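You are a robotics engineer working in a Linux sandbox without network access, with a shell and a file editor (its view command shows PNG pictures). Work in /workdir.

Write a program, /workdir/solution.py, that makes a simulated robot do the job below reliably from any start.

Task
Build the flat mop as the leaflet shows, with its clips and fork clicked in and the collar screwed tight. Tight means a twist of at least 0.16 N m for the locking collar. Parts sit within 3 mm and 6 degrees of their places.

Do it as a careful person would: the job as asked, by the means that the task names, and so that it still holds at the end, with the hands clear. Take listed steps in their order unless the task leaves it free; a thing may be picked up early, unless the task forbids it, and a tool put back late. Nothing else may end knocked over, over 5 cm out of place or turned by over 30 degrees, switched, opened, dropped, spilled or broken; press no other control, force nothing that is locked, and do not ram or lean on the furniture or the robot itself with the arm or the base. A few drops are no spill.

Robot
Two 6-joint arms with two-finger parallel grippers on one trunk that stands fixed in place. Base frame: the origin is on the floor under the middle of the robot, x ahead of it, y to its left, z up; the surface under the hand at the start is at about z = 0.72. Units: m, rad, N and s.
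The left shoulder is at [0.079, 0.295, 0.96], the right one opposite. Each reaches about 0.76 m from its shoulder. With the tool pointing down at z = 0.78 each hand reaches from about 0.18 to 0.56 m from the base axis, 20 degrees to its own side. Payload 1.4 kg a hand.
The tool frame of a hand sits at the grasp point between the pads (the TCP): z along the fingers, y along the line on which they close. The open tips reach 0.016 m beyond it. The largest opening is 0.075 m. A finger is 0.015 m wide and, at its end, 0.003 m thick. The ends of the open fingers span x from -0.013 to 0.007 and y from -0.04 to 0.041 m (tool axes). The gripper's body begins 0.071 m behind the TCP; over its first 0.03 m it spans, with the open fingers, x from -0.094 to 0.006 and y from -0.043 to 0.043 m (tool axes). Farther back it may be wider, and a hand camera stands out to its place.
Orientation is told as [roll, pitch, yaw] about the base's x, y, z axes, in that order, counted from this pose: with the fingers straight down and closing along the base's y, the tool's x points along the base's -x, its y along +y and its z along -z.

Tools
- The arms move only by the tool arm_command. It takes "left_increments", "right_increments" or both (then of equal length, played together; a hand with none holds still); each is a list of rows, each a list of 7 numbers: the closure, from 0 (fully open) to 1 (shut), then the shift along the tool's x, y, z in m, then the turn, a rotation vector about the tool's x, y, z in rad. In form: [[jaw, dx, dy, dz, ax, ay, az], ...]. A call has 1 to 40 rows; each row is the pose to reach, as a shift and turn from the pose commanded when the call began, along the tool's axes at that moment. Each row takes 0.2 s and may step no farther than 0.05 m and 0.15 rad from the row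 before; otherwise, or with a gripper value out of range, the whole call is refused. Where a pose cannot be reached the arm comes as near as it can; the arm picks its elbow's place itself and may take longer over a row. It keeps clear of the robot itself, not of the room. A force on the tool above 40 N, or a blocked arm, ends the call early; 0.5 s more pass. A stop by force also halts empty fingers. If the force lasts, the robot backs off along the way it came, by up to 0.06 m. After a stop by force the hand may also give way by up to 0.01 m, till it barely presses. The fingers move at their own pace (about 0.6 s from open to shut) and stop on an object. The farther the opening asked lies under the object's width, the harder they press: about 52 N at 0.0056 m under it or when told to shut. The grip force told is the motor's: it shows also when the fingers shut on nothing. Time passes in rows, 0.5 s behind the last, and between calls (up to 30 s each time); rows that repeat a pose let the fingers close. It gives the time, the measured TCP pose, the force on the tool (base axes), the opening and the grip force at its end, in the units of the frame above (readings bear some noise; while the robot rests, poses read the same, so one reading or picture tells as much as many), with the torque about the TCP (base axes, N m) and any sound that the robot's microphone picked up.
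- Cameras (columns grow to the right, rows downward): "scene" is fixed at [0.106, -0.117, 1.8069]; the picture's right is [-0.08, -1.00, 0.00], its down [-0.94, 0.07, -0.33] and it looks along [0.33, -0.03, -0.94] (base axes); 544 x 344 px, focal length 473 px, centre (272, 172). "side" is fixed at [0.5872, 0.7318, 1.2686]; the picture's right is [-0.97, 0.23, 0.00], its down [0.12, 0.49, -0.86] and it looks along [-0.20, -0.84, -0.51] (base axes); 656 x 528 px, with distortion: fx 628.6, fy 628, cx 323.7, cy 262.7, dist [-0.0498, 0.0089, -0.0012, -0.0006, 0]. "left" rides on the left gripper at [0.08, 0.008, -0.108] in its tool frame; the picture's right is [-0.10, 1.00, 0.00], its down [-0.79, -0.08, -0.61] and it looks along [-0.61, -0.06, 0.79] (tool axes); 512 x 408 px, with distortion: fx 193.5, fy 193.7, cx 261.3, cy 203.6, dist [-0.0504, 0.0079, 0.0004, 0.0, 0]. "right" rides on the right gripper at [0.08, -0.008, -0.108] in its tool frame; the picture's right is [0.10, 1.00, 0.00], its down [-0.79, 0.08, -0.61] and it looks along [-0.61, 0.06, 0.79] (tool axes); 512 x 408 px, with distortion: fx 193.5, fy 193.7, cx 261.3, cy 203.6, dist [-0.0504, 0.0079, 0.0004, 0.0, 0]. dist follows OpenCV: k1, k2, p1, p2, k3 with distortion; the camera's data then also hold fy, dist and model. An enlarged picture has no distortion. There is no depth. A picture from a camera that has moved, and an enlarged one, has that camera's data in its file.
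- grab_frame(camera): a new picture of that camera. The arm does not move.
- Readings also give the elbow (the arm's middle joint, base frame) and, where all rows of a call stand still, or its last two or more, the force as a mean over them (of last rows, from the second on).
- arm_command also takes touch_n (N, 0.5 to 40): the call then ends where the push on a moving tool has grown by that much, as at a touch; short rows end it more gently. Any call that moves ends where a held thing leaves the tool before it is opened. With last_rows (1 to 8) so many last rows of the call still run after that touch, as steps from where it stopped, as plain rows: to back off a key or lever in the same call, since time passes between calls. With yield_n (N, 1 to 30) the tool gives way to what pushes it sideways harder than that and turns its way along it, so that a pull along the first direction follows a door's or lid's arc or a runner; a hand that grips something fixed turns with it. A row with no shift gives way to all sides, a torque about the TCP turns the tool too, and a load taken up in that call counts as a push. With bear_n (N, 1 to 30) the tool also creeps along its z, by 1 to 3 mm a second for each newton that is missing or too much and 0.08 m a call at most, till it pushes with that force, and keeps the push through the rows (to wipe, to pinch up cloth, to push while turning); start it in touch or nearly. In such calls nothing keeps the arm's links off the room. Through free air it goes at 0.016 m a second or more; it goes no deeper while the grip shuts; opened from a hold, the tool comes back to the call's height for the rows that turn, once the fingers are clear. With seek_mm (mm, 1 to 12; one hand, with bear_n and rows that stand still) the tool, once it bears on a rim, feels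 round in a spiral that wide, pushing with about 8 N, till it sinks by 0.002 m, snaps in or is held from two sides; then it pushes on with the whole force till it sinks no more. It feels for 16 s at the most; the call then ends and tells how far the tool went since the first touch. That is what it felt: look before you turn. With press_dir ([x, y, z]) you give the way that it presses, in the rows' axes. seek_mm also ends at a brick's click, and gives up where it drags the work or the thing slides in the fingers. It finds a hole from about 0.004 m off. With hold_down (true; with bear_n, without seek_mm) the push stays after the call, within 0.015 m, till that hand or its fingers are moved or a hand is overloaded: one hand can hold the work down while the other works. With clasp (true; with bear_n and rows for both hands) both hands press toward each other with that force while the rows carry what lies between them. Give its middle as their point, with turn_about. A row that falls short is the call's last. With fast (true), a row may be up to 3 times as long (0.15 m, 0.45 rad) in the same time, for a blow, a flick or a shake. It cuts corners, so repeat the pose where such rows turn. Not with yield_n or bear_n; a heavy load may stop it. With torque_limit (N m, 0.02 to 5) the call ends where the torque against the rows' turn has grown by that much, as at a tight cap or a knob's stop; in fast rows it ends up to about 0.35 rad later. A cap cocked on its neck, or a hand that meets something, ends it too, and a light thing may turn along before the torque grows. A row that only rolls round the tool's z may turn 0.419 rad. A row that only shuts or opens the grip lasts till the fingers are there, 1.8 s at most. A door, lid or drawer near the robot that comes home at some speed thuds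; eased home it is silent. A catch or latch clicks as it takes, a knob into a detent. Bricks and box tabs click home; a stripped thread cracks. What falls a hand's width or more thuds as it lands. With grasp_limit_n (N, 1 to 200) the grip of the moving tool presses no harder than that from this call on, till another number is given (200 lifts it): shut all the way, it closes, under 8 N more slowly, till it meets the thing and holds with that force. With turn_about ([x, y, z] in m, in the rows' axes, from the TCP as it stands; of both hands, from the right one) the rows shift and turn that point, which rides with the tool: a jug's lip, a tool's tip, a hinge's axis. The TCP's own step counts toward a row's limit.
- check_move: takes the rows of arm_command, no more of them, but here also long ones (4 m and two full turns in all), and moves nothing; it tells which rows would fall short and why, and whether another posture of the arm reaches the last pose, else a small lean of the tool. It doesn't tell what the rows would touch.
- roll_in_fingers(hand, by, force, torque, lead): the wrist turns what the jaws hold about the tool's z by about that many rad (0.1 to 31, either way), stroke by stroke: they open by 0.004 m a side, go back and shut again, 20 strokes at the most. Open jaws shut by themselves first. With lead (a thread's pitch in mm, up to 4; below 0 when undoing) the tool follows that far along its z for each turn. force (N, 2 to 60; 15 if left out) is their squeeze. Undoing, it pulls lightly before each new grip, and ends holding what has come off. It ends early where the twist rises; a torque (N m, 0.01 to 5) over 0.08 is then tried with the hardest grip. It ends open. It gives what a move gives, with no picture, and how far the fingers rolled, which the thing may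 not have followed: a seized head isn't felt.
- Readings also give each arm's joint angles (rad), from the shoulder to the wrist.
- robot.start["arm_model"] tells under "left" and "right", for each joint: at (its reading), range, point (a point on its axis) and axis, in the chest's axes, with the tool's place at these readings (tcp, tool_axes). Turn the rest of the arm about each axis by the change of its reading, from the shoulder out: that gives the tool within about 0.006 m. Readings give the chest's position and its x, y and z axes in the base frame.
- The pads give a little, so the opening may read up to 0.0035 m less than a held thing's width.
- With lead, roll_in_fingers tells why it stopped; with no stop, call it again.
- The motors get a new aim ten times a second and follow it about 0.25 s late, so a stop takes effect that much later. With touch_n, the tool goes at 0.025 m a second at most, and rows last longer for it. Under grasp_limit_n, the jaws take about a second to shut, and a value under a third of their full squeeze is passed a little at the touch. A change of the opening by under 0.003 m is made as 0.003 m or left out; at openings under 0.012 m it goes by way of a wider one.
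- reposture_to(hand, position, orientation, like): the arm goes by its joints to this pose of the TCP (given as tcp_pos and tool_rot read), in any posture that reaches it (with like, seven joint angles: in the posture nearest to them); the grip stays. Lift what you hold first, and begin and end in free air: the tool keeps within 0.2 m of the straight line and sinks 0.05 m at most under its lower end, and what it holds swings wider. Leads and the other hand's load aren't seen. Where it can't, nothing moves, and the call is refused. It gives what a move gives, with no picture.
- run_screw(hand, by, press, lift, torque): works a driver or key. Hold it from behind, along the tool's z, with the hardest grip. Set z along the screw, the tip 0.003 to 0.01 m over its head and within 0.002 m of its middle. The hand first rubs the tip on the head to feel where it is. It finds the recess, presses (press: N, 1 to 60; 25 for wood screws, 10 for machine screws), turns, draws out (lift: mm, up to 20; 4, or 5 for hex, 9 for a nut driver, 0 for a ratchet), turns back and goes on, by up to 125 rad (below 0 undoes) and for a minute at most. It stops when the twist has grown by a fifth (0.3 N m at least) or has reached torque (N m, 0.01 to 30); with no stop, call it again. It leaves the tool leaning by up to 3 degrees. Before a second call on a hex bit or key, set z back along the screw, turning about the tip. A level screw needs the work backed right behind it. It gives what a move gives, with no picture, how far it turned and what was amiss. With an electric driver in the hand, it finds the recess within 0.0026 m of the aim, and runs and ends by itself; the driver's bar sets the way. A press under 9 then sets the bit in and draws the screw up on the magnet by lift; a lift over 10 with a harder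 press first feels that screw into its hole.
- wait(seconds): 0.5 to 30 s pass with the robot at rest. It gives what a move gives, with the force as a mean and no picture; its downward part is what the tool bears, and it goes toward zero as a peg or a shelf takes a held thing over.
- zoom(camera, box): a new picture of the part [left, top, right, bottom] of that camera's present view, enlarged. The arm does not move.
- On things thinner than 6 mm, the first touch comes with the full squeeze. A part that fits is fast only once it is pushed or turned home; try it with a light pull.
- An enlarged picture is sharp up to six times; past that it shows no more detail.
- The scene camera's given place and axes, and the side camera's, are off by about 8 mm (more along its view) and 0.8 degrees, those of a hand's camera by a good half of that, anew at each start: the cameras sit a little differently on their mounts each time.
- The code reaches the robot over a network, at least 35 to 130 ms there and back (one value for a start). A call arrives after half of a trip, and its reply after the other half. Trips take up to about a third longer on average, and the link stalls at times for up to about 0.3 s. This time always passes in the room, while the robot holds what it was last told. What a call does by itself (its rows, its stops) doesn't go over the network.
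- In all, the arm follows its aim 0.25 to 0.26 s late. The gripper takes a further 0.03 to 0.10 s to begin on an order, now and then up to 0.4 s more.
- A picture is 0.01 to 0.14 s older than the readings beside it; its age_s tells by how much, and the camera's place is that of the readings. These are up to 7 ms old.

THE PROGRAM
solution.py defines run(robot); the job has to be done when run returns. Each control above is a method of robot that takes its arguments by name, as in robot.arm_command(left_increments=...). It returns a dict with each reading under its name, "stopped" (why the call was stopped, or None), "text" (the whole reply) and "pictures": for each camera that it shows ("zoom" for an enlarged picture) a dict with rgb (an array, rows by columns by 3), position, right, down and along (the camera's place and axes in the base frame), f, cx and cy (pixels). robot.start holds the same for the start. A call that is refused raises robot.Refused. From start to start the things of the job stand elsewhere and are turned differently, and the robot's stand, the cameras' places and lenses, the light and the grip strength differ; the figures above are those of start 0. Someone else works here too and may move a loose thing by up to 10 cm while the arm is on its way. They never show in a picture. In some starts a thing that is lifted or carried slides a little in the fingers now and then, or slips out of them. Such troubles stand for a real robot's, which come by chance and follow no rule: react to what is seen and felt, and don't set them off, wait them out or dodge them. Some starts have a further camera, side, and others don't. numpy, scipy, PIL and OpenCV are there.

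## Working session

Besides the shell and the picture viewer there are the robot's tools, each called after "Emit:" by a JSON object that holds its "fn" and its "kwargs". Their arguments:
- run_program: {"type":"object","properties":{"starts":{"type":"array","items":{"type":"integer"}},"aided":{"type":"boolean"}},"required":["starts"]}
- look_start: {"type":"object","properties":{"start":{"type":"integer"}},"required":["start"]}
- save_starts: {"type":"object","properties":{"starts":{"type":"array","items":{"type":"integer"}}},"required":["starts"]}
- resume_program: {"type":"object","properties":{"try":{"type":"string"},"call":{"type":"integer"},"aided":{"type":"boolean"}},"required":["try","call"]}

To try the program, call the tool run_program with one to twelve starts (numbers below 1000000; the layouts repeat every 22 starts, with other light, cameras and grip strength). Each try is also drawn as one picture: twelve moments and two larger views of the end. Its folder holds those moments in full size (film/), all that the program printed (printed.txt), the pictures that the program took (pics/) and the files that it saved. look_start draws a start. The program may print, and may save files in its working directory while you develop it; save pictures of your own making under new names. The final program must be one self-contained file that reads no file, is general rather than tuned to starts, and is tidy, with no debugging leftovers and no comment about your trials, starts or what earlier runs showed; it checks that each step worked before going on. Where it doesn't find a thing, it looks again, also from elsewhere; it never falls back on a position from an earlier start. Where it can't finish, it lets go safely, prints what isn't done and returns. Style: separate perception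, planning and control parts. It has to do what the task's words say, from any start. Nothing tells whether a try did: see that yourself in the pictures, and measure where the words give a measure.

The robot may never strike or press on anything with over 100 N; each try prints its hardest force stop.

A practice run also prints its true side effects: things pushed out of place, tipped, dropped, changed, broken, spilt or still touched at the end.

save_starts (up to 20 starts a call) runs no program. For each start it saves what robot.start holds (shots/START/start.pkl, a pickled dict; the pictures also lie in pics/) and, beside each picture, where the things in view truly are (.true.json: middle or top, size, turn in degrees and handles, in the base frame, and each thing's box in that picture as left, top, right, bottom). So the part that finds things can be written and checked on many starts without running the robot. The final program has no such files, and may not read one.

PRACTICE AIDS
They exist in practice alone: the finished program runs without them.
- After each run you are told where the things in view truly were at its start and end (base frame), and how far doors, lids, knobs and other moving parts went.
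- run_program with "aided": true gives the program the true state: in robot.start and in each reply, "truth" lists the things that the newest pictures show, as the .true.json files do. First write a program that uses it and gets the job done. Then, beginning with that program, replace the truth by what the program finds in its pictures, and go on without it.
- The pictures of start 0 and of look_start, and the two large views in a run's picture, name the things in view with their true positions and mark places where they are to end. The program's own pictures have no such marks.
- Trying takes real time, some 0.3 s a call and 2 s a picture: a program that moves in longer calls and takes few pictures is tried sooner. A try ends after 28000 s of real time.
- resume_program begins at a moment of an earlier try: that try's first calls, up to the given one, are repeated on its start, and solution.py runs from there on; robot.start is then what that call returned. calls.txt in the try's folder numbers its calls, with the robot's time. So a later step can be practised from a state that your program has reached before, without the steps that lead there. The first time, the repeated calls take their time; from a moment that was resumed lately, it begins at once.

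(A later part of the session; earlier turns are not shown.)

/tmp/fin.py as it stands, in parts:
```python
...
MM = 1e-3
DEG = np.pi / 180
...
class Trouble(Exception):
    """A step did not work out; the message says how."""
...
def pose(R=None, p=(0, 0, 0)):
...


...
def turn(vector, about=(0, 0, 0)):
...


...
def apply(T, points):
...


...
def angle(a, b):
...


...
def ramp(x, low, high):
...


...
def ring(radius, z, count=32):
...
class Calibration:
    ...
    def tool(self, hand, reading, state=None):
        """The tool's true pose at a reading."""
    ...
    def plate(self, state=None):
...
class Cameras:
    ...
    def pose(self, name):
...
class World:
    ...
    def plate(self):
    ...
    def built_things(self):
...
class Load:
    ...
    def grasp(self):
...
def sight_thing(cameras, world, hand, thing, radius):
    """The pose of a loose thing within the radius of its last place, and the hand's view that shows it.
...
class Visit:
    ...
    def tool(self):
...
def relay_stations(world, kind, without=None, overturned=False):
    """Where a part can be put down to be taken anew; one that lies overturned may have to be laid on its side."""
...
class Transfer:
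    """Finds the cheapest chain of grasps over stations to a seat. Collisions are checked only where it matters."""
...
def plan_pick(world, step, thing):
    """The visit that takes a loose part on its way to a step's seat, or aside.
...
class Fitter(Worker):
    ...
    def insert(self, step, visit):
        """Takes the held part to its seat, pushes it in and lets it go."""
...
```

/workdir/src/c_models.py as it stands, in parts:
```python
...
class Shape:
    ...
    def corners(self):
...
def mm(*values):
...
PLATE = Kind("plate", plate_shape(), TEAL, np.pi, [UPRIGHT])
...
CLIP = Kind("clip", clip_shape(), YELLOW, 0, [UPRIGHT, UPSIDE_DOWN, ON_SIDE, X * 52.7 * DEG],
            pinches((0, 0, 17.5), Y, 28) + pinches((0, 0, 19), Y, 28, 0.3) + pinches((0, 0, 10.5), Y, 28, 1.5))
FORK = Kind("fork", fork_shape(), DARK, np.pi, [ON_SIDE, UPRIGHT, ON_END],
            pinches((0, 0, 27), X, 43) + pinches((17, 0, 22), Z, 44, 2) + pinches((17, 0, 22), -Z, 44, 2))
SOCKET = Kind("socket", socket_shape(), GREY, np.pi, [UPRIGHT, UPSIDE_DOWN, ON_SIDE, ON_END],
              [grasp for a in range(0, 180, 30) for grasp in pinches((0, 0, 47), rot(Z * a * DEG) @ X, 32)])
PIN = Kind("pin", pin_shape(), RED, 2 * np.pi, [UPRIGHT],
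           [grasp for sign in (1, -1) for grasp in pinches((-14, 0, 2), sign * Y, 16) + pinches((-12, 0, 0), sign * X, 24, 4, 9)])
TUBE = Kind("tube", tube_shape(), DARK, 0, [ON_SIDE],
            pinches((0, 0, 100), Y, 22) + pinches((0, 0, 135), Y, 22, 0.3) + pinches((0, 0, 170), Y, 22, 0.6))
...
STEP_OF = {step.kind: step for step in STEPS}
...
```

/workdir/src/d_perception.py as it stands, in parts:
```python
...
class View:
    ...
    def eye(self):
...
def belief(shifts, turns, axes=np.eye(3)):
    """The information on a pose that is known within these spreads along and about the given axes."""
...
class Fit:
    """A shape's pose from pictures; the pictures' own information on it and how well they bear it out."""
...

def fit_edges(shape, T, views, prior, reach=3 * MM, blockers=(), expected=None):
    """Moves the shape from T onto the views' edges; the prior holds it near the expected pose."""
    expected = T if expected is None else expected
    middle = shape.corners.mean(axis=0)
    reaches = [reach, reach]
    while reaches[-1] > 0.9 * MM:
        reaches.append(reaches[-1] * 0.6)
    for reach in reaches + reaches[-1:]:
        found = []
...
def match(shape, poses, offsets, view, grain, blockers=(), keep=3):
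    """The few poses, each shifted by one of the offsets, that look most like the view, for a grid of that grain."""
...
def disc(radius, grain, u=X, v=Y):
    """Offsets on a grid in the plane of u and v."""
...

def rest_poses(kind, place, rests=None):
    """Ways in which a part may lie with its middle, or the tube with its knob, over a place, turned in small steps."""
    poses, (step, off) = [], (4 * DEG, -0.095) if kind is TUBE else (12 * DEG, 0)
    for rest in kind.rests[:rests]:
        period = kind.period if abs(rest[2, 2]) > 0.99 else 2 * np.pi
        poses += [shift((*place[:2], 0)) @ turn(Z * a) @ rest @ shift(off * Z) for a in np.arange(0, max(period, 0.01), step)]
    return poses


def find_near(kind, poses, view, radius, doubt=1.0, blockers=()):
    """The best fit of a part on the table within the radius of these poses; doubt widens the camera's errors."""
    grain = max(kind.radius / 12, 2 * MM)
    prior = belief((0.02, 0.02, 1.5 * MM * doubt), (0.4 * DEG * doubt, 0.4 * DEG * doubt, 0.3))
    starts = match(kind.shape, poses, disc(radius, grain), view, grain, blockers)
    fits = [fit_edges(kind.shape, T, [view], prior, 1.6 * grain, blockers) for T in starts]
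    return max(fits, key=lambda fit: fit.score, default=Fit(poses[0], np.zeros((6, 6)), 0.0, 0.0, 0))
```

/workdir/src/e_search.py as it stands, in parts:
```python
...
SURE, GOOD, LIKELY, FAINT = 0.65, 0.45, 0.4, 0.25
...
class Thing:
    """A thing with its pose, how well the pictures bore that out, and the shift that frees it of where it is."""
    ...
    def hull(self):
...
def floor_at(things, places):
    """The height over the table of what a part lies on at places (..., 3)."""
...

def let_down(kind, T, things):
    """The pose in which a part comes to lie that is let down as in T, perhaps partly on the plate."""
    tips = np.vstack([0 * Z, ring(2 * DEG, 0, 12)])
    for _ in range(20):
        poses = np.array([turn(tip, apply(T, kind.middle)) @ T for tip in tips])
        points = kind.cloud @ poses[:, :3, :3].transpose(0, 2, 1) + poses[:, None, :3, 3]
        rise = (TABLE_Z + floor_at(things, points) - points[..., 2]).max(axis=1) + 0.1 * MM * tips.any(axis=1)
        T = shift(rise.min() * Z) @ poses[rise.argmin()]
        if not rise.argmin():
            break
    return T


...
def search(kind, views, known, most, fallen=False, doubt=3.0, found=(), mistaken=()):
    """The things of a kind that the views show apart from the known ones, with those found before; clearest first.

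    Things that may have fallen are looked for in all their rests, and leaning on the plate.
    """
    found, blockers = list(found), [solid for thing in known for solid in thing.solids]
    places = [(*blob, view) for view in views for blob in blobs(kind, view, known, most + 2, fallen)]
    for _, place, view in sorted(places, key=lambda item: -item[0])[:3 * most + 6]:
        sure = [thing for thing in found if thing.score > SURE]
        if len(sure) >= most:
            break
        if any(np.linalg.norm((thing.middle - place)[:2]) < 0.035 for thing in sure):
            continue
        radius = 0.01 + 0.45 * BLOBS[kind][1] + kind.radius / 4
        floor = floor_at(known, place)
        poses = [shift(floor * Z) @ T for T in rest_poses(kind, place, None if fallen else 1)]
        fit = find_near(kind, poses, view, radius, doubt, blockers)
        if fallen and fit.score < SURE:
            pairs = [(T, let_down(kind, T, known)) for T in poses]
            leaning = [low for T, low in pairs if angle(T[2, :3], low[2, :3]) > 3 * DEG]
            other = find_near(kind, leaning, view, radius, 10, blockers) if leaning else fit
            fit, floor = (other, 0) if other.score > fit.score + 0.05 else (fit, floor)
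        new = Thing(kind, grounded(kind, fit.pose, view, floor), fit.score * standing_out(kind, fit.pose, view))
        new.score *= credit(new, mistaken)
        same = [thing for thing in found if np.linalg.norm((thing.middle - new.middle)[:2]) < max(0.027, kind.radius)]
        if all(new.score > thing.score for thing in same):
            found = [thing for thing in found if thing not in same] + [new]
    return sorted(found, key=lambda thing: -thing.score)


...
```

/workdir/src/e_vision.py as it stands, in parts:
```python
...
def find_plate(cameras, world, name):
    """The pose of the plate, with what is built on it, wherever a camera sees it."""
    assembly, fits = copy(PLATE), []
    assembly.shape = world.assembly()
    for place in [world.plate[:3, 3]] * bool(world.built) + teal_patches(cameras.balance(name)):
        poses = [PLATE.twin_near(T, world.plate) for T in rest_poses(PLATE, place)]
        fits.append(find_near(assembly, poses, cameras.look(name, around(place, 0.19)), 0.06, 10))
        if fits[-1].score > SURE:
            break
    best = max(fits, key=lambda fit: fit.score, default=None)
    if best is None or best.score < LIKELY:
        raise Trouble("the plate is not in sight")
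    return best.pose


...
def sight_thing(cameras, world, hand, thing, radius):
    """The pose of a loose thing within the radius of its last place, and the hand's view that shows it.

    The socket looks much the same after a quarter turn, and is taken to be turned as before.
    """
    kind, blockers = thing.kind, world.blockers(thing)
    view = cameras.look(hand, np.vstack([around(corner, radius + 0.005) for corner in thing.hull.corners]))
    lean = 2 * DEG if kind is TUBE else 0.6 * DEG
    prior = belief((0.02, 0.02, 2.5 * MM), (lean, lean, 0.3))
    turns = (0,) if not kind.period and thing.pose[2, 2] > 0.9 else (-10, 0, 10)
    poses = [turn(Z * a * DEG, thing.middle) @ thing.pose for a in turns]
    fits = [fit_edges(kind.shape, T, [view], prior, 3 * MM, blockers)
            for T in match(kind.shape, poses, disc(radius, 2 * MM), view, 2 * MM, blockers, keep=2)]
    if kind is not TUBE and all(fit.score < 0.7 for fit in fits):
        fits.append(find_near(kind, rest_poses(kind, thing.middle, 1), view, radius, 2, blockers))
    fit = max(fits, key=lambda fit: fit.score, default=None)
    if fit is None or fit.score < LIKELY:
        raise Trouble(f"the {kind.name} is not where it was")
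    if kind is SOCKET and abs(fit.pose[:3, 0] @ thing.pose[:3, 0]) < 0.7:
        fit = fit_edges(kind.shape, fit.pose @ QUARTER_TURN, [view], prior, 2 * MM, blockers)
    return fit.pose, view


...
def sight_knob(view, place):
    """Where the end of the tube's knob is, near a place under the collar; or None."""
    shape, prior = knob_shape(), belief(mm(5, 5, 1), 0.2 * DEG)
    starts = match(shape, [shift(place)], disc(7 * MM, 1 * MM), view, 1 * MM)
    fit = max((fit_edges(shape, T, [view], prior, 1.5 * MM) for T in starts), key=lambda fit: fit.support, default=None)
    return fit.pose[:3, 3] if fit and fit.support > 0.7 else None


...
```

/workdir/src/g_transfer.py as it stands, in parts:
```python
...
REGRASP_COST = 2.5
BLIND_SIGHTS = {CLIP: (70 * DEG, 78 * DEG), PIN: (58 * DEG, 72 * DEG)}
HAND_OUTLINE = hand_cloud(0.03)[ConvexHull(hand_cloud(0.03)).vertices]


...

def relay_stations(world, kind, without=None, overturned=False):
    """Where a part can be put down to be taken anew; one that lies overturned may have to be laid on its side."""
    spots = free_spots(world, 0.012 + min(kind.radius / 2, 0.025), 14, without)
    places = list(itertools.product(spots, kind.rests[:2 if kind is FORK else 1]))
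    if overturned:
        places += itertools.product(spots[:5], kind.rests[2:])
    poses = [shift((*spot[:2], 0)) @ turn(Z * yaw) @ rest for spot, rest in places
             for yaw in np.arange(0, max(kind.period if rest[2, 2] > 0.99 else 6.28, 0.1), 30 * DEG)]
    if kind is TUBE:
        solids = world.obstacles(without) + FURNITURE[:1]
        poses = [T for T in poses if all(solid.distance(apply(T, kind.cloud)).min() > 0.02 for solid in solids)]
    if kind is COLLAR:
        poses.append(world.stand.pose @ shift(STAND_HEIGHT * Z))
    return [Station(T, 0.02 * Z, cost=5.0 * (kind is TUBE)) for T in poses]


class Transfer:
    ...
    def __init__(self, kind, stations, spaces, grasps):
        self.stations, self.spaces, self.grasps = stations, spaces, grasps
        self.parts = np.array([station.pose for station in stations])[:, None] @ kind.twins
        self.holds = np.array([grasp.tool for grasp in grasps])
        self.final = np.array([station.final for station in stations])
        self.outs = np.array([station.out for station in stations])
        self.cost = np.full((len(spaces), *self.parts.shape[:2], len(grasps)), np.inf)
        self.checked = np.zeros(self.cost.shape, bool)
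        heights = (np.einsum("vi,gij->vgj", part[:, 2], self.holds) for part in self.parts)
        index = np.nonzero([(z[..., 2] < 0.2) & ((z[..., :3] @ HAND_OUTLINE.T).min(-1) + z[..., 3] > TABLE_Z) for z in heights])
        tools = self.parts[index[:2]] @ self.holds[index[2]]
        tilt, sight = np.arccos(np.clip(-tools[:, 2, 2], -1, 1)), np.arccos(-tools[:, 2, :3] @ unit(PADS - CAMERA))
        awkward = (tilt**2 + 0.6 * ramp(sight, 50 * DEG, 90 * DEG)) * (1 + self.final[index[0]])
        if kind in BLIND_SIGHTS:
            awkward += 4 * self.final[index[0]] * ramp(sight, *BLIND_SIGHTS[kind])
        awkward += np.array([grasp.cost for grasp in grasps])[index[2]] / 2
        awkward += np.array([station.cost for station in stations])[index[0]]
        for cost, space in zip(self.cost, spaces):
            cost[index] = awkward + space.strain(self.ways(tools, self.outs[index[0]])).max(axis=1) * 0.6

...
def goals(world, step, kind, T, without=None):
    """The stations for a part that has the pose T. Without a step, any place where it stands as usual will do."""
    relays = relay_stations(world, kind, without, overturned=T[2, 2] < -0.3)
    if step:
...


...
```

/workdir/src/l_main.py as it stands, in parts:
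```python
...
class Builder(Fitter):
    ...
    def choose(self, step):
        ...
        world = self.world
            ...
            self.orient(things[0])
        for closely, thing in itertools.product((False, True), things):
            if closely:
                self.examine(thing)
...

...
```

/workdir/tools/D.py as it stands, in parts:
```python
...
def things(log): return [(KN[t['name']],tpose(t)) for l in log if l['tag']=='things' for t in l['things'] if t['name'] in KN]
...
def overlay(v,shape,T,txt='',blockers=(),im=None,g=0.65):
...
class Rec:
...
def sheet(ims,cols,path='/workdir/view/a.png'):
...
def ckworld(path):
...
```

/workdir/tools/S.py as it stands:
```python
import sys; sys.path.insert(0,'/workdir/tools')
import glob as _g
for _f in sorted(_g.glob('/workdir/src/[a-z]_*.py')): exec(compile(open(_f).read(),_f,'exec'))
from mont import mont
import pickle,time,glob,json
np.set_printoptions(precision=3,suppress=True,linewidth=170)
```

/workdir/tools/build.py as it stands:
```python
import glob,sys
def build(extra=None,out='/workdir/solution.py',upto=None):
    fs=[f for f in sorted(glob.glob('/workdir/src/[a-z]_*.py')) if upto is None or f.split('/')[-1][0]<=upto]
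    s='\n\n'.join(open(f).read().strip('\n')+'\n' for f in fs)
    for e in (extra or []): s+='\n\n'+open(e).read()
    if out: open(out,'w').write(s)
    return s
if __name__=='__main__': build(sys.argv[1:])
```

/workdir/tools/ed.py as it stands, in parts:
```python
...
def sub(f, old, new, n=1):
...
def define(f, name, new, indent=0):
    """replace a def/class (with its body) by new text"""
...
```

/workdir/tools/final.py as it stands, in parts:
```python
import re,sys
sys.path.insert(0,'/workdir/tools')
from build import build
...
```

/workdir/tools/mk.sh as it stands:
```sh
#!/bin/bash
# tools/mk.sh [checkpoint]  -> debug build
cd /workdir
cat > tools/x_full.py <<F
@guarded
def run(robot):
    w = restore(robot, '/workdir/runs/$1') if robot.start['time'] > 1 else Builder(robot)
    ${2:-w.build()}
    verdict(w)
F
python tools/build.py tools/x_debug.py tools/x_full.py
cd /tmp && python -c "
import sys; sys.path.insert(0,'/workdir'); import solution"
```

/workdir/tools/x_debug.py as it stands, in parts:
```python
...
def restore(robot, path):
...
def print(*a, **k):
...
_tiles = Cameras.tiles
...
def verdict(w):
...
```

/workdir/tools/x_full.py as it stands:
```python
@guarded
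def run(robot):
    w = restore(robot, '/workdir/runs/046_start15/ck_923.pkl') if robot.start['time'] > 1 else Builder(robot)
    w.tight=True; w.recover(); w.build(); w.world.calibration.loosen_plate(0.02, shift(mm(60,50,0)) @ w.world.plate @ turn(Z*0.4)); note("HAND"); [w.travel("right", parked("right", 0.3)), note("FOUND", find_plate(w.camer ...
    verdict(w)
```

View /workdir/view/a.png

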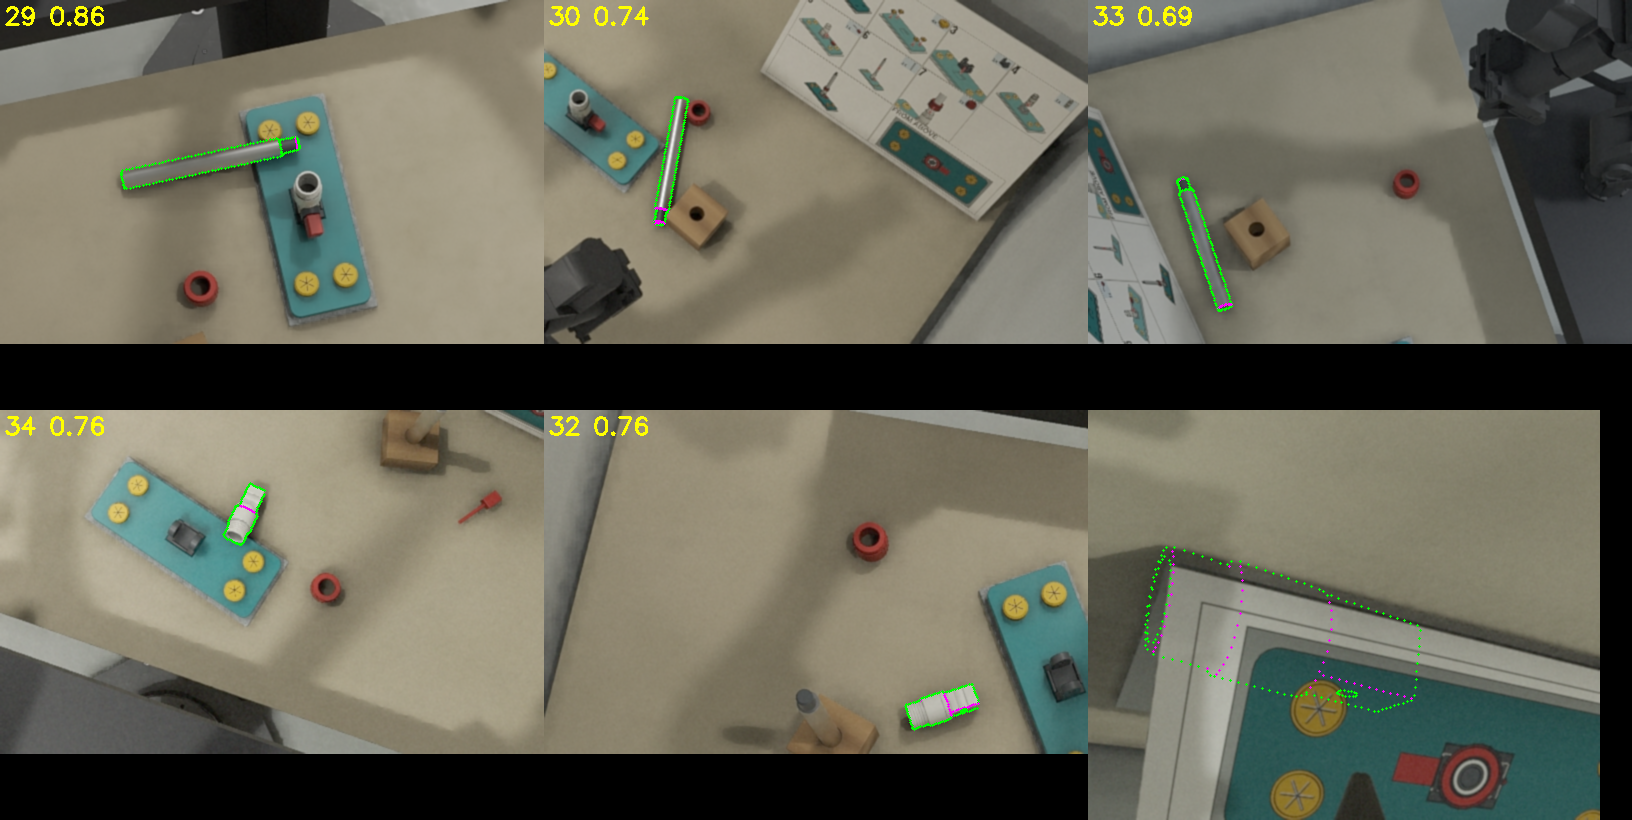

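```bash
cd /workdir; cat > /tmp/e.py <<'F'
import sys; sys.path.insert(0,'/workdir/tools')
from ed import *
define('e_search','let_down','')
sub('e_search','''        if fallen and fit.score < SURE:
            pairs = [(T, let_down(kind, T, known)) for T in poses]
            leaning = [low for T, low in pairs if angle(T[2, :3], low[2, :3]) > 3 * DEG]
            other = find_near(kind, leaning, view, radius, 10, blockers) if leaning else fit
            fit, floor = (other, 0) if other.score > fit.score + 0.05 else (fit, floor)
''','')
sub('e_search','looked for in all their rests, and leaning on the plate.','looked for in all their rests, and on the plate too.')
sub('d_perception','''def rest_poses(kind''','''def find_leaning(kind, T, view, radius, blockers):
    """The best fit of a part that may be propped up on something, within the radius of a pose."""
    step, middle = min(8 * MM / kind.radius, 15 * DEG), apply(T, kind.middle)
    poses = [turn(tip, middle) @ T for tip in (0 * Z, *ring(step, 0, 6), *ring(2 * step, 0, 12))]
    offsets = np.vstack([disc(radius, 2.5 * MM) + z * Z for z in mm(-9, 0, 9)])
    prior = belief((0.02, 0.02, 6 * MM), (step / 2, step / 2, 0.3))
    return max((fit_edges(kind.shape, start, [view], prior, 4 * MM, blockers)
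                for start in [T] + match(kind.shape, poses, offsets, view, 2.5 * MM, blockers, keep=4)), key=lambda fit: fit.score)


def rest_poses(kind''')
sub('e_vision','''    fit = max(fits, key=lambda fit: fit.score, default=None)
    if fit is None or fit.score < LIKELY:
        raise Trouble(f"the {kind.name} is not where it was")
''','''    fit = max(fits, key=lambda fit: fit.score, default=NO_FIT)
    if fit.score < 0.8 and floor_at([Thing(PLATE, world.plate)], thing.hull.corners[:, None] + ring(0.01, 0, 6)).any():
        leaning = find_leaning(kind, thing.pose, view, radius, blockers)
        fit = leaning if leaning.score > fit.score + 0.1 else fit
    if fit.score < LIKELY:
        raise Trouble(f"the {kind.name} is not where it was")
''')
sub('d_perception','''def fit_edges(shape''','''NO_FIT = Fit(np.eye(4), np.zeros((6, 6)), 0.0, 0.0, 0)


def fit_edges(shape''')
sub('d_perception','default=Fit(poses[0], np.zeros((6, 6)), 0.0, 0.0, 0))','default=replace(NO_FIT, pose=poses[0]))')
sub('e_vision','''    fit = max(fits, key=lambda fit: fit.score, default=None)
    if fit is None or fit.score < LIKELY or angle''','''    fit = max(fits, key=lambda fit: fit.score, default=NO_FIT)
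    if fit.score < LIKELY or angle''')
sub('e_vision','''    best = max(fits, key=lambda fit: fit.score, default=None)
    if best is None or best.score < LIKELY:''','''    best = max(fits, key=lambda fit: fit.score, default=NO_FIT)
    if best.score < LIKELY:''')
sub('e_vision','''for T in starts), key=lambda fit: fit.support, default=None)
    return fit.pose[:3, 3] if fit and fit.support > 0.7 else None''','''for T in starts), key=lambda fit: fit.support, default=NO_FIT)
    return fit.pose[:3, 3] if fit.support > 0.7 else None''')
sub('g_transfer','''def relay_stations(world, kind, without=None, overturned=False):
    """Where a part can be put down to be taken anew; one that lies overturned may have to be laid on its side."""''','''def relay_stations(world, kind, without=None, fallen=False):
    """Where a part can be put down to be taken anew; one that has fallen may have to be laid on its side."""''')
sub('g_transfer','    if overturned:','    if fallen:')
sub('g_transfer','overturned=T[2, 2] < -0.3)','fallen=T[2, 2] < (-0.3 if kind is FORK else 0.7))')
F
python /tmp/e.py; cat > /tmp/v.py <<'F'
from D import *
ims=[]
class Cam:
    def __init__(s,v): s.v=v
    def look(s,*a): return s.v
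for f in sorted(glob.glob('/workdir/runs/049_start34/rec/*_thing.pkl')):
    n=int(os.path.basename(f)[:3])
    if n<390: continue
    r=Rec(f)
    if np.linalg.norm(apply(r.pose,SOCKET.middle)-(0.43,-0.013,0.744))>0.04: continue
    cks=sorted(glob.glob(f'/workdir/runs/049_start34/ck_*.pkl')); ck=[c for c in cks if int(c[-7:-4])<=n][-1]
    w=ckworld(ck.split('runs/')[1]); th=[t for t in w.loose if t.kind is SOCKET][0]
    t=time.time()
    try: T,_=sight_thing(Cam(r.view),w,'left',th,0.02)
    except Trouble as e: print(n,e); T=r.result
    fit=fit_edges(SOCKET.shape,T,[r.view],belief(1e-5,1e-5),1*MM,r.blockers)
    print(n,apply(r.pose,SOCKET.middle),apply(T,SOCKET.middle),np.degrees(np.arccos(T[2,2])),fit.score,time.time()-t)
    ims.append(overlay(r.view,SOCKET.shape,T))
sheet(ims,3)
for s,n in ((29,514),(30,501),(33,706),(34,399),(32,366)):
    kind=TUBE if s in (29,30,33) else SOCKET
    r=Rec(f'/workdir/runs/049_start{s}/rec/{n:03d}_tiles.pkl')
    cks=sorted(glob.glob(f'/workdir/runs/049_start{s}/ck_*.pkl')); ck=[c for c in cks if int(c[-7:-4])>=n][0]
    w=ckworld(ck.split('runs/')[1])
    f=search(kind,r.views,w.built_things()+[w.leaflet,w.stand],1,True)[0]
    w.loose=[t for t in w.loose if t.kind is not kind]+[f]
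    t=time.time()
    _f=Transfer.first_visit
    def fv(self,*a,**k):
        v=_f(self,*a,**k); print('  ',[(u.hand[0],round(np.degrees(np.arccos(-u.tool[2,2]))),u.tool[:3,3].round(2).tolist()) for u in self.chain],self.total); return v
    Transfer.first_visit=fv
    try: plan_pick(w,STEP_OF[TUBE] if kind is TUBE else None,f)
    except Trouble as e: print(e)
    Transfer.first_visit=_f
    print(s,round(f.score,2),'%.1f'%(time.time()-t))
F
tools/py /tmp/v.py
```

```text
404 [ 0.426 -0.016  0.754] [ 0.445 -0.024  0.752] 90.61520866253706 0.406436097480286 0.5798561573028564
408 [ 0.445 -0.024  0.752] [ 0.424 -0.019  0.75 ] 77.27045008642963 0.4617387428493534 0.575354814529419
425 [ 0.427 -0.014  0.754] [ 0.438 -0.019  0.753] 90.30321442461893 0.40117486450872514 0.6066317558288574
429 [ 0.438 -0.019  0.753] [ 0.423 -0.011  0.745] 69.94735182164347 0.5100697996319278 0.6428353786468506
433 [ 0.435 -0.023  0.753] [ 0.429 -0.023  0.745] 73.8258833890631 0.5112716383389745 0.5753145217895508
450 [ 0.429 -0.015  0.736] [ 0.431 -0.013  0.743] 69.82009851053395 0.6183306525779625 0.5744459629058838
467 [ 0.429 -0.014  0.736] [ 0.43  -0.013  0.744] 70.14627285933936 0.5843943828199226 0.636284351348877
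535 the socket is not where it was
535 [ 0.422 -0.007  0.754] [ 0.429 -0.002  0.757] 89.90990573717274 0.3561323029026546 0.6254825592041016
581 the socket is not where it was
581 [ 0.417 -0.046  0.736] [ 0.406 -0.047  0.759] 0.6075886113920193 0.25212289907264074 0.6714792251586914
   [('l', 45, [0.34, -0.14, 0.76]), ('l', 45, [0.41, -0.04, 0.89])] 2.308305118739449
29 0.86 0.5
   [('r', 38, [0.49, -0.27, 0.74]), ('r', 52, [0.46, -0.12, 0.89])] 3.2854882000261636
30 0.74 0.6
no way to the seat was found
33 0.69 1.2
   [('l', 53, [0.41, -0.01, 0.76]), ('l', 38, [0.43, 0.25, 0.78])] 2.2715253904353245
34 0.76 0.5
   [('r', 1, [0.48, -0.3, 0.75]), ('r', 0, [0.37, -0.04, 0.75]), ('l', 52, [0.37, -0.03, 0.74]), ('l', 38, [0.42, -0.0, 0.78])] 4.750635654785428
32 0.76 0.7
```

View /workdir/view/a.png

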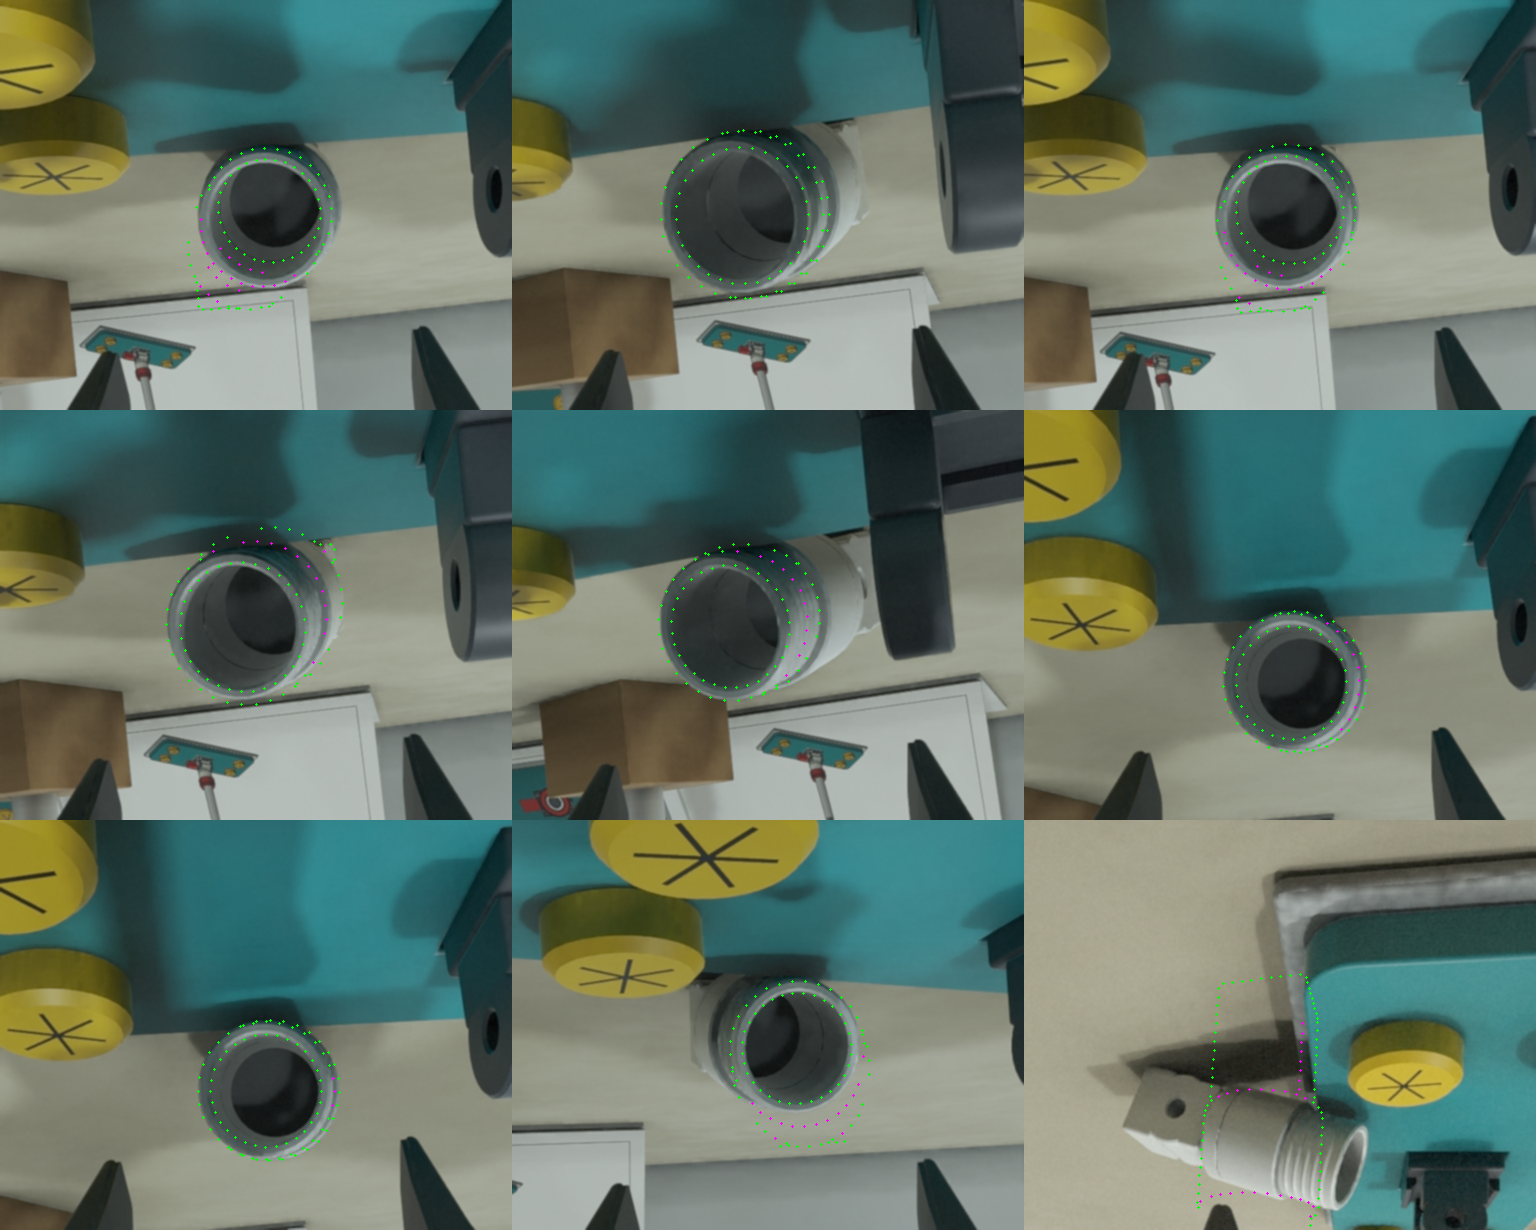

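```bash
cd /workdir; cat > /tmp/e.py <<'F'
import sys; sys.path.insert(0,'/workdir/tools')
from ed import *
sub('g_transfer','''BLIND_SIGHTS = {CLIP: (70 * DEG, 78 * DEG), PIN: (58 * DEG, 72 * DEG)}
''','''BLIND_SIGHTS = {CLIP: (70 * DEG, 78 * DEG), PIN: (58 * DEG, 72 * DEG)}
END_ON_SIGHT = 55 * DEG, 80 * DEG
''')
sub('g_transfer','''        awkward += np.array([grasp.cost''','''        if kind in (SOCKET, TUBE):
            awkward += 4 * (self.parts[index[0], 0, 2, 2] < 0.7) * ramp(sight, *END_ON_SIGHT)
        awkward += np.array([grasp.cost''')
sub('l_main','''        for closely, thing in itertools.product((False, True), things):
''','''        fallen = step.kind is not FORK and things[0].pose[2, 2] < 0.7
        for closely, thing in itertools.product((False, True)[int(fallen):], things):
''')
F
python /tmp/e.py; for s in 29 30 32 34; do ls runs/049_start$s | grep ck_ | tr '\n' ' '; echo; done; grep -n "^49[5-9] \|^50[0-1] " runs/049_start29/calls.txt | cut -c1-100; grep -n "^48[5-9] " runs/049_start30/calls.txt | cut -c1-100;  grep -n "^3\(49\|50\|51\|52\) " runs/049_start32/calls.txt | cut -c1-100; grep -n "^38[3-7] " runs/049_start34/calls.txt | cut -c1-100; tools/mk.sh 049_start29/ck_499.pkl 'w.recover(); w.build()'
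```

```text
ck_062.pkl ck_073.pkl ck_090.pkl ck_123.pkl ck_140.pkl ck_151.pkl ck_177.pkl ck_188.pkl ck_217.pkl ck_229.pkl ck_232.pkl ck_245.pkl ck_256.pkl ck_273.pkl ck_288.pkl ck_291.pkl ck_304.pkl ck_329.pkl ck_355.pkl ck_390.pkl ck_398.pkl ck_414.pkl ck_434.pkl ck_484.pkl ck_496.pkl ck_499.pkl ck_515.pkl ck_519.pkl ck_535.pkl ck_539.pkl ck_553.pkl ck_557.pkl ck_573.pkl ck_577.pkl ck_593.pkl ck_597.pkl ck_611.pkl ck_615.pkl ck_631.pkl ck_635.pkl ck_648.pkl ck_652.pkl ck_665.pkl ck_669.pkl 
ck_053.pkl ck_064.pkl ck_067.pkl ck_080.pkl ck_092.pkl ck_105.pkl ck_122.pkl ck_139.pkl ck_156.pkl ck_177.pkl ck_189.pkl ck_215.pkl ck_228.pkl ck_250.pkl ck_262.pkl ck_287.pkl ck_306.pkl ck_319.pkl ck_331.pkl ck_362.pkl ck_377.pkl ck_393.pkl ck_426.pkl ck_474.pkl ck_486.pkl ck_489.pkl ck_502.pkl ck_506.pkl ck_519.pkl ck_523.pkl ck_536.pkl ck_540.pkl ck_553.pkl ck_558.pkl ck_572.pkl ck_576.pkl ck_589.pkl ck_594.pkl ck_608.pkl ck_612.pkl ck_625.pkl ck_629.pkl ck_642.pkl ck_647.pkl 
ck_061.pkl ck_096.pkl ck_116.pkl ck_151.pkl ck_168.pkl ck_180.pkl ck_198.pkl ck_201.pkl ck_214.pkl ck_254.pkl ck_270.pkl ck_286.pkl ck_300.pkl ck_311.pkl ck_331.pkl ck_348.pkl ck_351.pkl ck_367.pkl ck_369.pkl ck_382.pkl ck_384.pkl ck_397.pkl ck_399.pkl ck_412.pkl ck_414.pkl ck_428.pkl ck_430.pkl ck_443.pkl ck_445.pkl ck_458.pkl ck_460.pkl ck_476.pkl ck_478.pkl ck_491.pkl ck_493.pkl 
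ck_062.pkl ck_075.pkl ck_078.pkl ck_099.pkl ck_112.pkl ck_142.pkl ck_174.pkl ck_195.pkl ck_211.pkl ck_233.pkl ck_247.pkl ck_266.pkl ck_282.pkl ck_301.pkl ck_333.pkl ck_352.pkl ck_355.pkl ck_368.pkl ck_384.pkl ck_387.pkl ck_400.pkl ck_408.pkl ck_421.pkl ck_433.pkl ck_446.pkl ck_450.pkl ck_463.pkl ck_467.pkl ck_488.pkl ck_490.pkl ck_531.pkl ck_535.pkl ck_578.pkl ck_581.pkl ck_623.pkl ck_626.pkl 
495:495 835.4 s arm_command
496:496 835.5 s zoom
497:497 839.2 s arm_command
498:498 840.3 s arm_command
499:499 841.3 s arm_command
500:500 845.4 s arm_command
501:501 845.7 s zoom
485:485 843.1 s arm_command
486:486 843.1 s zoom
487:487 846.0 s arm_command
488:488 847.0 s arm_command
489:489 847.9 s arm_command
349:349 616.5 s arm_command
350:350 617.5 s arm_command
351:351 618.5 s arm_command
352:352 621.5 s arm_command
383:383 694.2 s arm_command
384:384 694.3 s zoom
385:385 696.8 s arm_command
386:386 697.8 s arm_command
387:387 699.1 s arm_command
```

```bash
cd /workdir; cat > tools/mkm.sh <<'F'
#!/bin/bash
# tools/mkm.sh 'stmt' RUN/ck_NNN.pkl ...  -> debug build that picks the checkpoint by the robot's time
cd /workdir; stmt="$1"; shift
python - "$stmt" "$@" <<'P'
import sys
d={}
for c in sys.argv[2:]:
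    run,n=c.split('/')[0],int(c[-7:-4])
    t=[float(l.split()[1]) for l in open(f'/workdir/runs/{run}/calls.txt') if l.split()[0]==str(n)][0]; d[t]=c
open('tools/x_full.py','w').write(f'''@guarded
def run(robot):
    d = {d!r}
    w = restore(robot, '/workdir/runs/' + d[min(d, key=lambda t: abs(t - robot.start['time']))])
    {sys.argv[1]}
    verdict(w)
''')
print(d)
P
python tools/build.py tools/x_debug.py tools/x_full.py
F
chmod +x tools/mkm.sh; tools/mkm.sh 'w.recover(); setattr(Screwing, "run", lambda s: 1/0); w.build()' 049_start29/ck_499.pkl 049_start30/ck_489.pkl 049_start32/ck_351.pkl 049_start34/ck_387.pkl
```

```text
{841.3: '049_start29/ck_499.pkl', 847.9: '049_start30/ck_489.pkl', 618.5: '049_start32/ck_351.pkl', 699.1: '049_start34/ck_387.pkl'}
```

Emit:
{"fn": "resume_program", "kwargs": {"try": "049_start29", "call": 499, "aided": true}}

```text
start 29: the program ran to its end; ended at 1112 s after 140 calls; force stops 0; side effects: none; picture: runs/050_start29/film.png
truly, at the start (base frame, m): mop plate middle [0.409, -0.045, 0.729], turned 0.0 degrees; handle socket middle [0.421, -0.249, 0.759], turned -46.0 degrees; pivot pin middle [0.436, -0.326, 0.728], turned 151.0 degrees; handle tube middle [0.575, -0.222, 0.834], turned -80.0 degrees; cloth clip middle [0.392, 0.312, 0.73], turned 156.0 degrees; cloth clip middle [0.629, 0.0, 0.73], turned 110.0 degrees; cloth clip middle [0.495, 0.203, 0.73], turned -143.0 degrees; cloth clip middle [0.546, 0.108, 0.73], turned 71.0 degrees; swivel fork middle [0.356, 0.185, 0.736], turned 109.0 degrees; locking collar middle [0.477, -0.187, 0.733], turned 83.0 degrees; handle stand middle [0.575, -0.222, 0.745], turned -80.0 degrees; brown card box lid flap middle [0.583, 0.425,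 0.721], turned to 0.0 degrees (shut 90.0, open 0.0); brown card box right lid wing middle [0.482, 0.521, 0.721], turned to 0.0 degrees (shut 90.0, open 0.0)
truly, at the end (base frame, m): mop plate middle [0.403, -0.046, 0.729], turned 0.0 degrees; handle socket middle [0.403, -0.046, 0.783], turned -180.0 degrees; pivot pin middle [0.415, -0.046, 0.762], turned -1.0 degrees; handle tube middle [0.403, -0.046, 0.888], turned 51.0 degrees; cloth clip middle [0.308, -0.023, 0.739], turned -166.0 degrees; cloth clip middle [0.308, -0.069, 0.739], turned 146.0 degrees; cloth clip middle [0.498, -0.022, 0.739], turned -167.0 degrees; cloth clip middle [0.498, -0.068, 0.739], turned 53.0 degrees; swivel fork middle [0.403, -0.046, 0.751], turned 0.0 degrees; locking collar middle [0.403, -0.046, 0.826], turned 145.0 degrees; handle stand middle [0.575, -0.223, 0.745], turned -80.0 degrees; brown card box right lid wing middle [0.482, 0.521, 0.721], turned to 0.0 degrees (shut 90.0, open 0.0)
truly, parts that move: brown card box lid flap turns from 90 (shut) to 0 (open) degrees: 0 at the start, 0 to 0 on the way, 0 at the end; brown card box right lid wing turns from 90 (shut) to 0 (open) degrees: 0 at the start, 0 to 0 on the way, 0 at the end; brown card box lid turns from 90 (shut) to 0 (open) degrees: 0 at the start, 0 to 0 on the way, 0 at the end; brown card box right back ear turns from 90 (shut) to 0 (open) degrees: 0 at the start, 0 to 0 on the way, 0 at the end; brown card box left lid wing turns from 90 (shut) to 0 (open) degrees: 0 at the start, 0 to 0 on the way, 0 at the end; brown card box back wall turns from 90 (shut) to 0 (open) degrees: -0 at the start, -0 to -0 on the way, -0 at the end
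ended: ZeroDivisionError('division by zero')
```

Emit:
{"fn": "resume_program", "kwargs": {"try": "049_start30", "call": 489, "aided": true}}

```text
start 30: the program ran to its end; ended at 1056 s after 134 calls; force stops 0; side effects: none; picture: runs/051_start30/film.png
truly, at the start (base frame, m): mop plate middle [0.458, -0.11, 0.729], turned -90.0 degrees; handle socket middle [0.581, 0.0, 0.759], turned -130.0 degrees; pivot pin middle [0.658, -0.214, 0.728], turned -69.0 degrees; handle tube middle [0.444, -0.36, 0.834], turned -91.0 degrees; cloth clip middle [0.45, 0.165, 0.73], turned -40.0 degrees; cloth clip middle [0.363, 0.098, 0.73], turned 134.0 degrees; cloth clip middle [0.436, 0.078, 0.73], turned 141.0 degrees; cloth clip middle [0.36, -0.254, 0.73], turned 141.0 degrees; swivel fork middle [0.651, 0.039, 0.736], turned -74.0 degrees; locking collar middle [0.574, -0.237, 0.733], turned 83.0 degrees; handle stand middle [0.444, -0.36, 0.745], turned -91.0 degrees; brown card box lid flap middle [0.533, 0.275, 0.721], turned to 0.0 degrees (shut 90.0, open 0.0); brown card box right lid wing middle [0.432, 0.371, 0.721], turned to 0.0 degrees (shut 90.0, open 0.0); brown card box lid middle [0.533, 0.374, 0.721], turned to 0.0 degrees (shut 90.0, open 0.0); brown card box right back ear middle [0.422, 0.478, 0.721], turned to 0.0 degrees (shut 90.0, open 0.0); brown card box left lid wing middle [0.634, 0.371, 0.721], turned to 0.0 degrees (shut 90.0, open 0.0)
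truly, at the end (base frame, m): mop plate middle [0.455, -0.114, 0.729], turned -90.0 degrees; handle socket middle [0.454, -0.114, 0.783], turned -89.0 degrees; pivot pin middle [0.455, -0.126, 0.762], turned -89.0 degrees; handle tube middle [0.454, -0.114, 0.888], turned -123.0 degrees; cloth clip middle [0.477, -0.019, 0.739], turned -60.0 degrees; cloth clip middle [0.478, -0.209, 0.739], turned 95.0 degrees; cloth clip middle [0.431, -0.019, 0.739], turned 72.0 degrees; cloth clip middle [0.432, -0.209, 0.739], turned -139.0 degrees; swivel fork middle [0.455, -0.114, 0.751], turned -89.0 degrees; locking collar middle [0.454, -0.114, 0.826], turned -103.0 degrees; handle stand middle [0.443, -0.361, 0.745], turned -91.0 degrees; brown card box right lid wing middle [0.432, 0.371, 0.721], turned to 0.0 degrees (shut 90.0, open 0.0); brown card box right back ear middle [0.422, 0.478, 0.721], turned to 0.0 degrees (shut 90.0, open 0.0); brown card box right side middle [0.422, 0.587, 0.721], turned to 0.0 degrees (shut 90.0, open 0.0); brown card box lid middle [0.533, 0.374, 0.721], turned to 0.0 degrees (shut 90.0, open 0.0); brown card box lid flap middle [0.533, 0.275, 0.721], turned to 0.0 degrees (shut 90.0, open 0.0)
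truly, parts that move: brown card box lid flap turns from 90 (shut) to 0 (open) degrees: 0 at the start, 0 to 0 on the way, 0 at the end; brown card box right lid wing turns from 90 (shut) to 0 (open) degrees: 0 at the start, 0 to 0 on the way, 0 at the end; brown card box lid turns from 90 (shut) to 0 (open) degrees: 0 at the start, 0 to 0 on the way, 0 at the end; brown card box right back ear turns from 90 (shut) to 0 (open) degrees: 0 at the start, 0 to 0 on the way, 0 at the end; brown card box left lid wing turns from 90 (shut) to 0 (open) degrees: 0 at the start, 0 to 0 on the way, 0 at the end; brown card box right side turns from 90 (shut) to 0 (open) degrees: 0 at the start, 0 to 0 on the way, 0 at the end; brown card box back wall turns from 90 (shut) to 0 (open) degrees: -0 at the start, -0 to -0 on the way, -0 at the end; brown card box left back ear turns from 90 (shut) to 0 (open) degrees: 0 at the start, 0 to 0 on the way, 0 at the end
ended: ZeroDivisionError('division by zero')
```

Emit:
{"fn": "resume_program", "kwargs": {"try": "049_start32", "call": 351, "aided": true}}

```text
start 32: the program ran to its end; ended at 1085 s after 287 calls; force stops 0; side effects: none; picture: runs/052_start32/film.png
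truly, at the start (base frame, m): mop plate middle [0.434, -0.162, 0.729], turned 30.0 degrees; handle socket middle [0.457, -0.32, 0.759], turned 105.0 degrees; pivot pin middle [0.716, -0.194, 0.728], turned 158.0 degrees; handle tube middle [0.549, -0.399, 0.834], turned -110.0 degrees; cloth clip middle [0.499, 0.085, 0.73], turned -88.0 degrees; cloth clip middle [0.441, 0.045, 0.73], turned -83.0 degrees; cloth clip middle [0.621, -0.092, 0.73], turned 168.0 degrees; cloth clip middle [0.72, 0.083, 0.73], turned 35.0 degrees; swivel fork middle [0.356, 0.121, 0.736], turned 83.0 degrees; locking collar middle [0.31, -0.406, 0.733], turned 99.0 degrees; brown card box right back ear middle [0.422, 0.478, 0.721], turned to 0.0 degrees (shut 90.0, open 0.0); brown card box right side middle [0.422, 0.587, 0.721], turned to 0.0 degrees (shut 90.0, open 0.0); brown card box right lid wing middle [0.432, 0.371, 0.721], turned to 0.0 degrees (shut 90.0, open 0.0); brown card box back wall middle [0.533, 0.478, 0.721], turned to -0.0 degrees (shut 90.0, open 0.0); brown card box middle [0.533, 0.586, 0.721], turned 180.0 degrees; brown card box lid middle [0.533, 0.374, 0.721], turned to 0.0 degrees (shut 90.0, open 0.0)
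truly, at the end (base frame, m): mop plate middle [0.434, -0.162, 0.729], turned 30.0 degrees; handle socket middle [0.434, -0.163, 0.783], turned 30.0 degrees; pivot pin middle [0.443, -0.157, 0.762], turned 29.0 degrees; handle tube middle [0.433, -0.162, 0.888], turned 135.0 degrees; cloth clip middle [0.363, -0.23, 0.739], turned 20.0 degrees; cloth clip middle [0.505, -0.095, 0.739], turned -92.0 degrees; cloth clip middle [0.34, -0.19, 0.739], turned -149.0 degrees; cloth clip middle [0.528, -0.135, 0.739], turned -157.0 degrees; swivel fork middle [0.434, -0.162, 0.751], turned 29.0 degrees; locking collar middle [0.434, -0.163, 0.826], turned 14.0 degrees; handle stand middle [0.549, -0.399, 0.745], turned -110.0 degrees; brown card box right lid wing middle [0.432, 0.371, 0.721], turned to 0.0 degrees (shut 90.0, open 0.0); brown card box right back ear middle [0.422, 0.478, 0.721], turned to 0.0 degrees (shut 90.0, open 0.0); brown card box right side middle [0.422, 0.587, 0.721], turned to 0.0 degrees (shut 90.0, open 0.0); brown card box lid middle [0.533, 0.374, 0.721], turned to 0.0 degrees (shut 90.0, open 0.0); brown card box lid flap middle [0.533, 0.275, 0.721], turned to 0.0 degrees (shut 90.0, open 0.0)
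truly, parts that move: brown card box right back ear turns from 90 (shut) to 0 (open) degrees: 0 at the start, 0 to 0 on the way, 0 at the end; brown card box right side turns from 90 (shut) to 0 (open) degrees: 0 at the start, 0 to 0 on the way, 0 at the end; brown card box right lid wing turns from 90 (shut) to 0 (open) degrees: 0 at the start, 0 to 0 on the way, 0 at the end; brown card box back wall turns from 90 (shut) to 0 (open) degrees: -0 at the start, -0 to -0 on the way, -0 at the end; brown card box lid turns from 90 (shut) to 0 (open) degrees: 0 at the start, 0 to 0 on the way, 0 at the end; brown card box lid flap turns from 90 (shut) to 0 (open) degrees: 0 at the start, 0 to 0 on the way, 0 at the end; brown card box left lid wing turns from 90 (shut) to 0 (open) degrees: 0 at the start, 0 to 0 on the way, 0 at the end; brown card box left back ear turns from 90 (shut) to 0 (open) degrees: 0 at the start, 0 to 0 on the way, 0 at the end
ended: ZeroDivisionError('division by zero')
```

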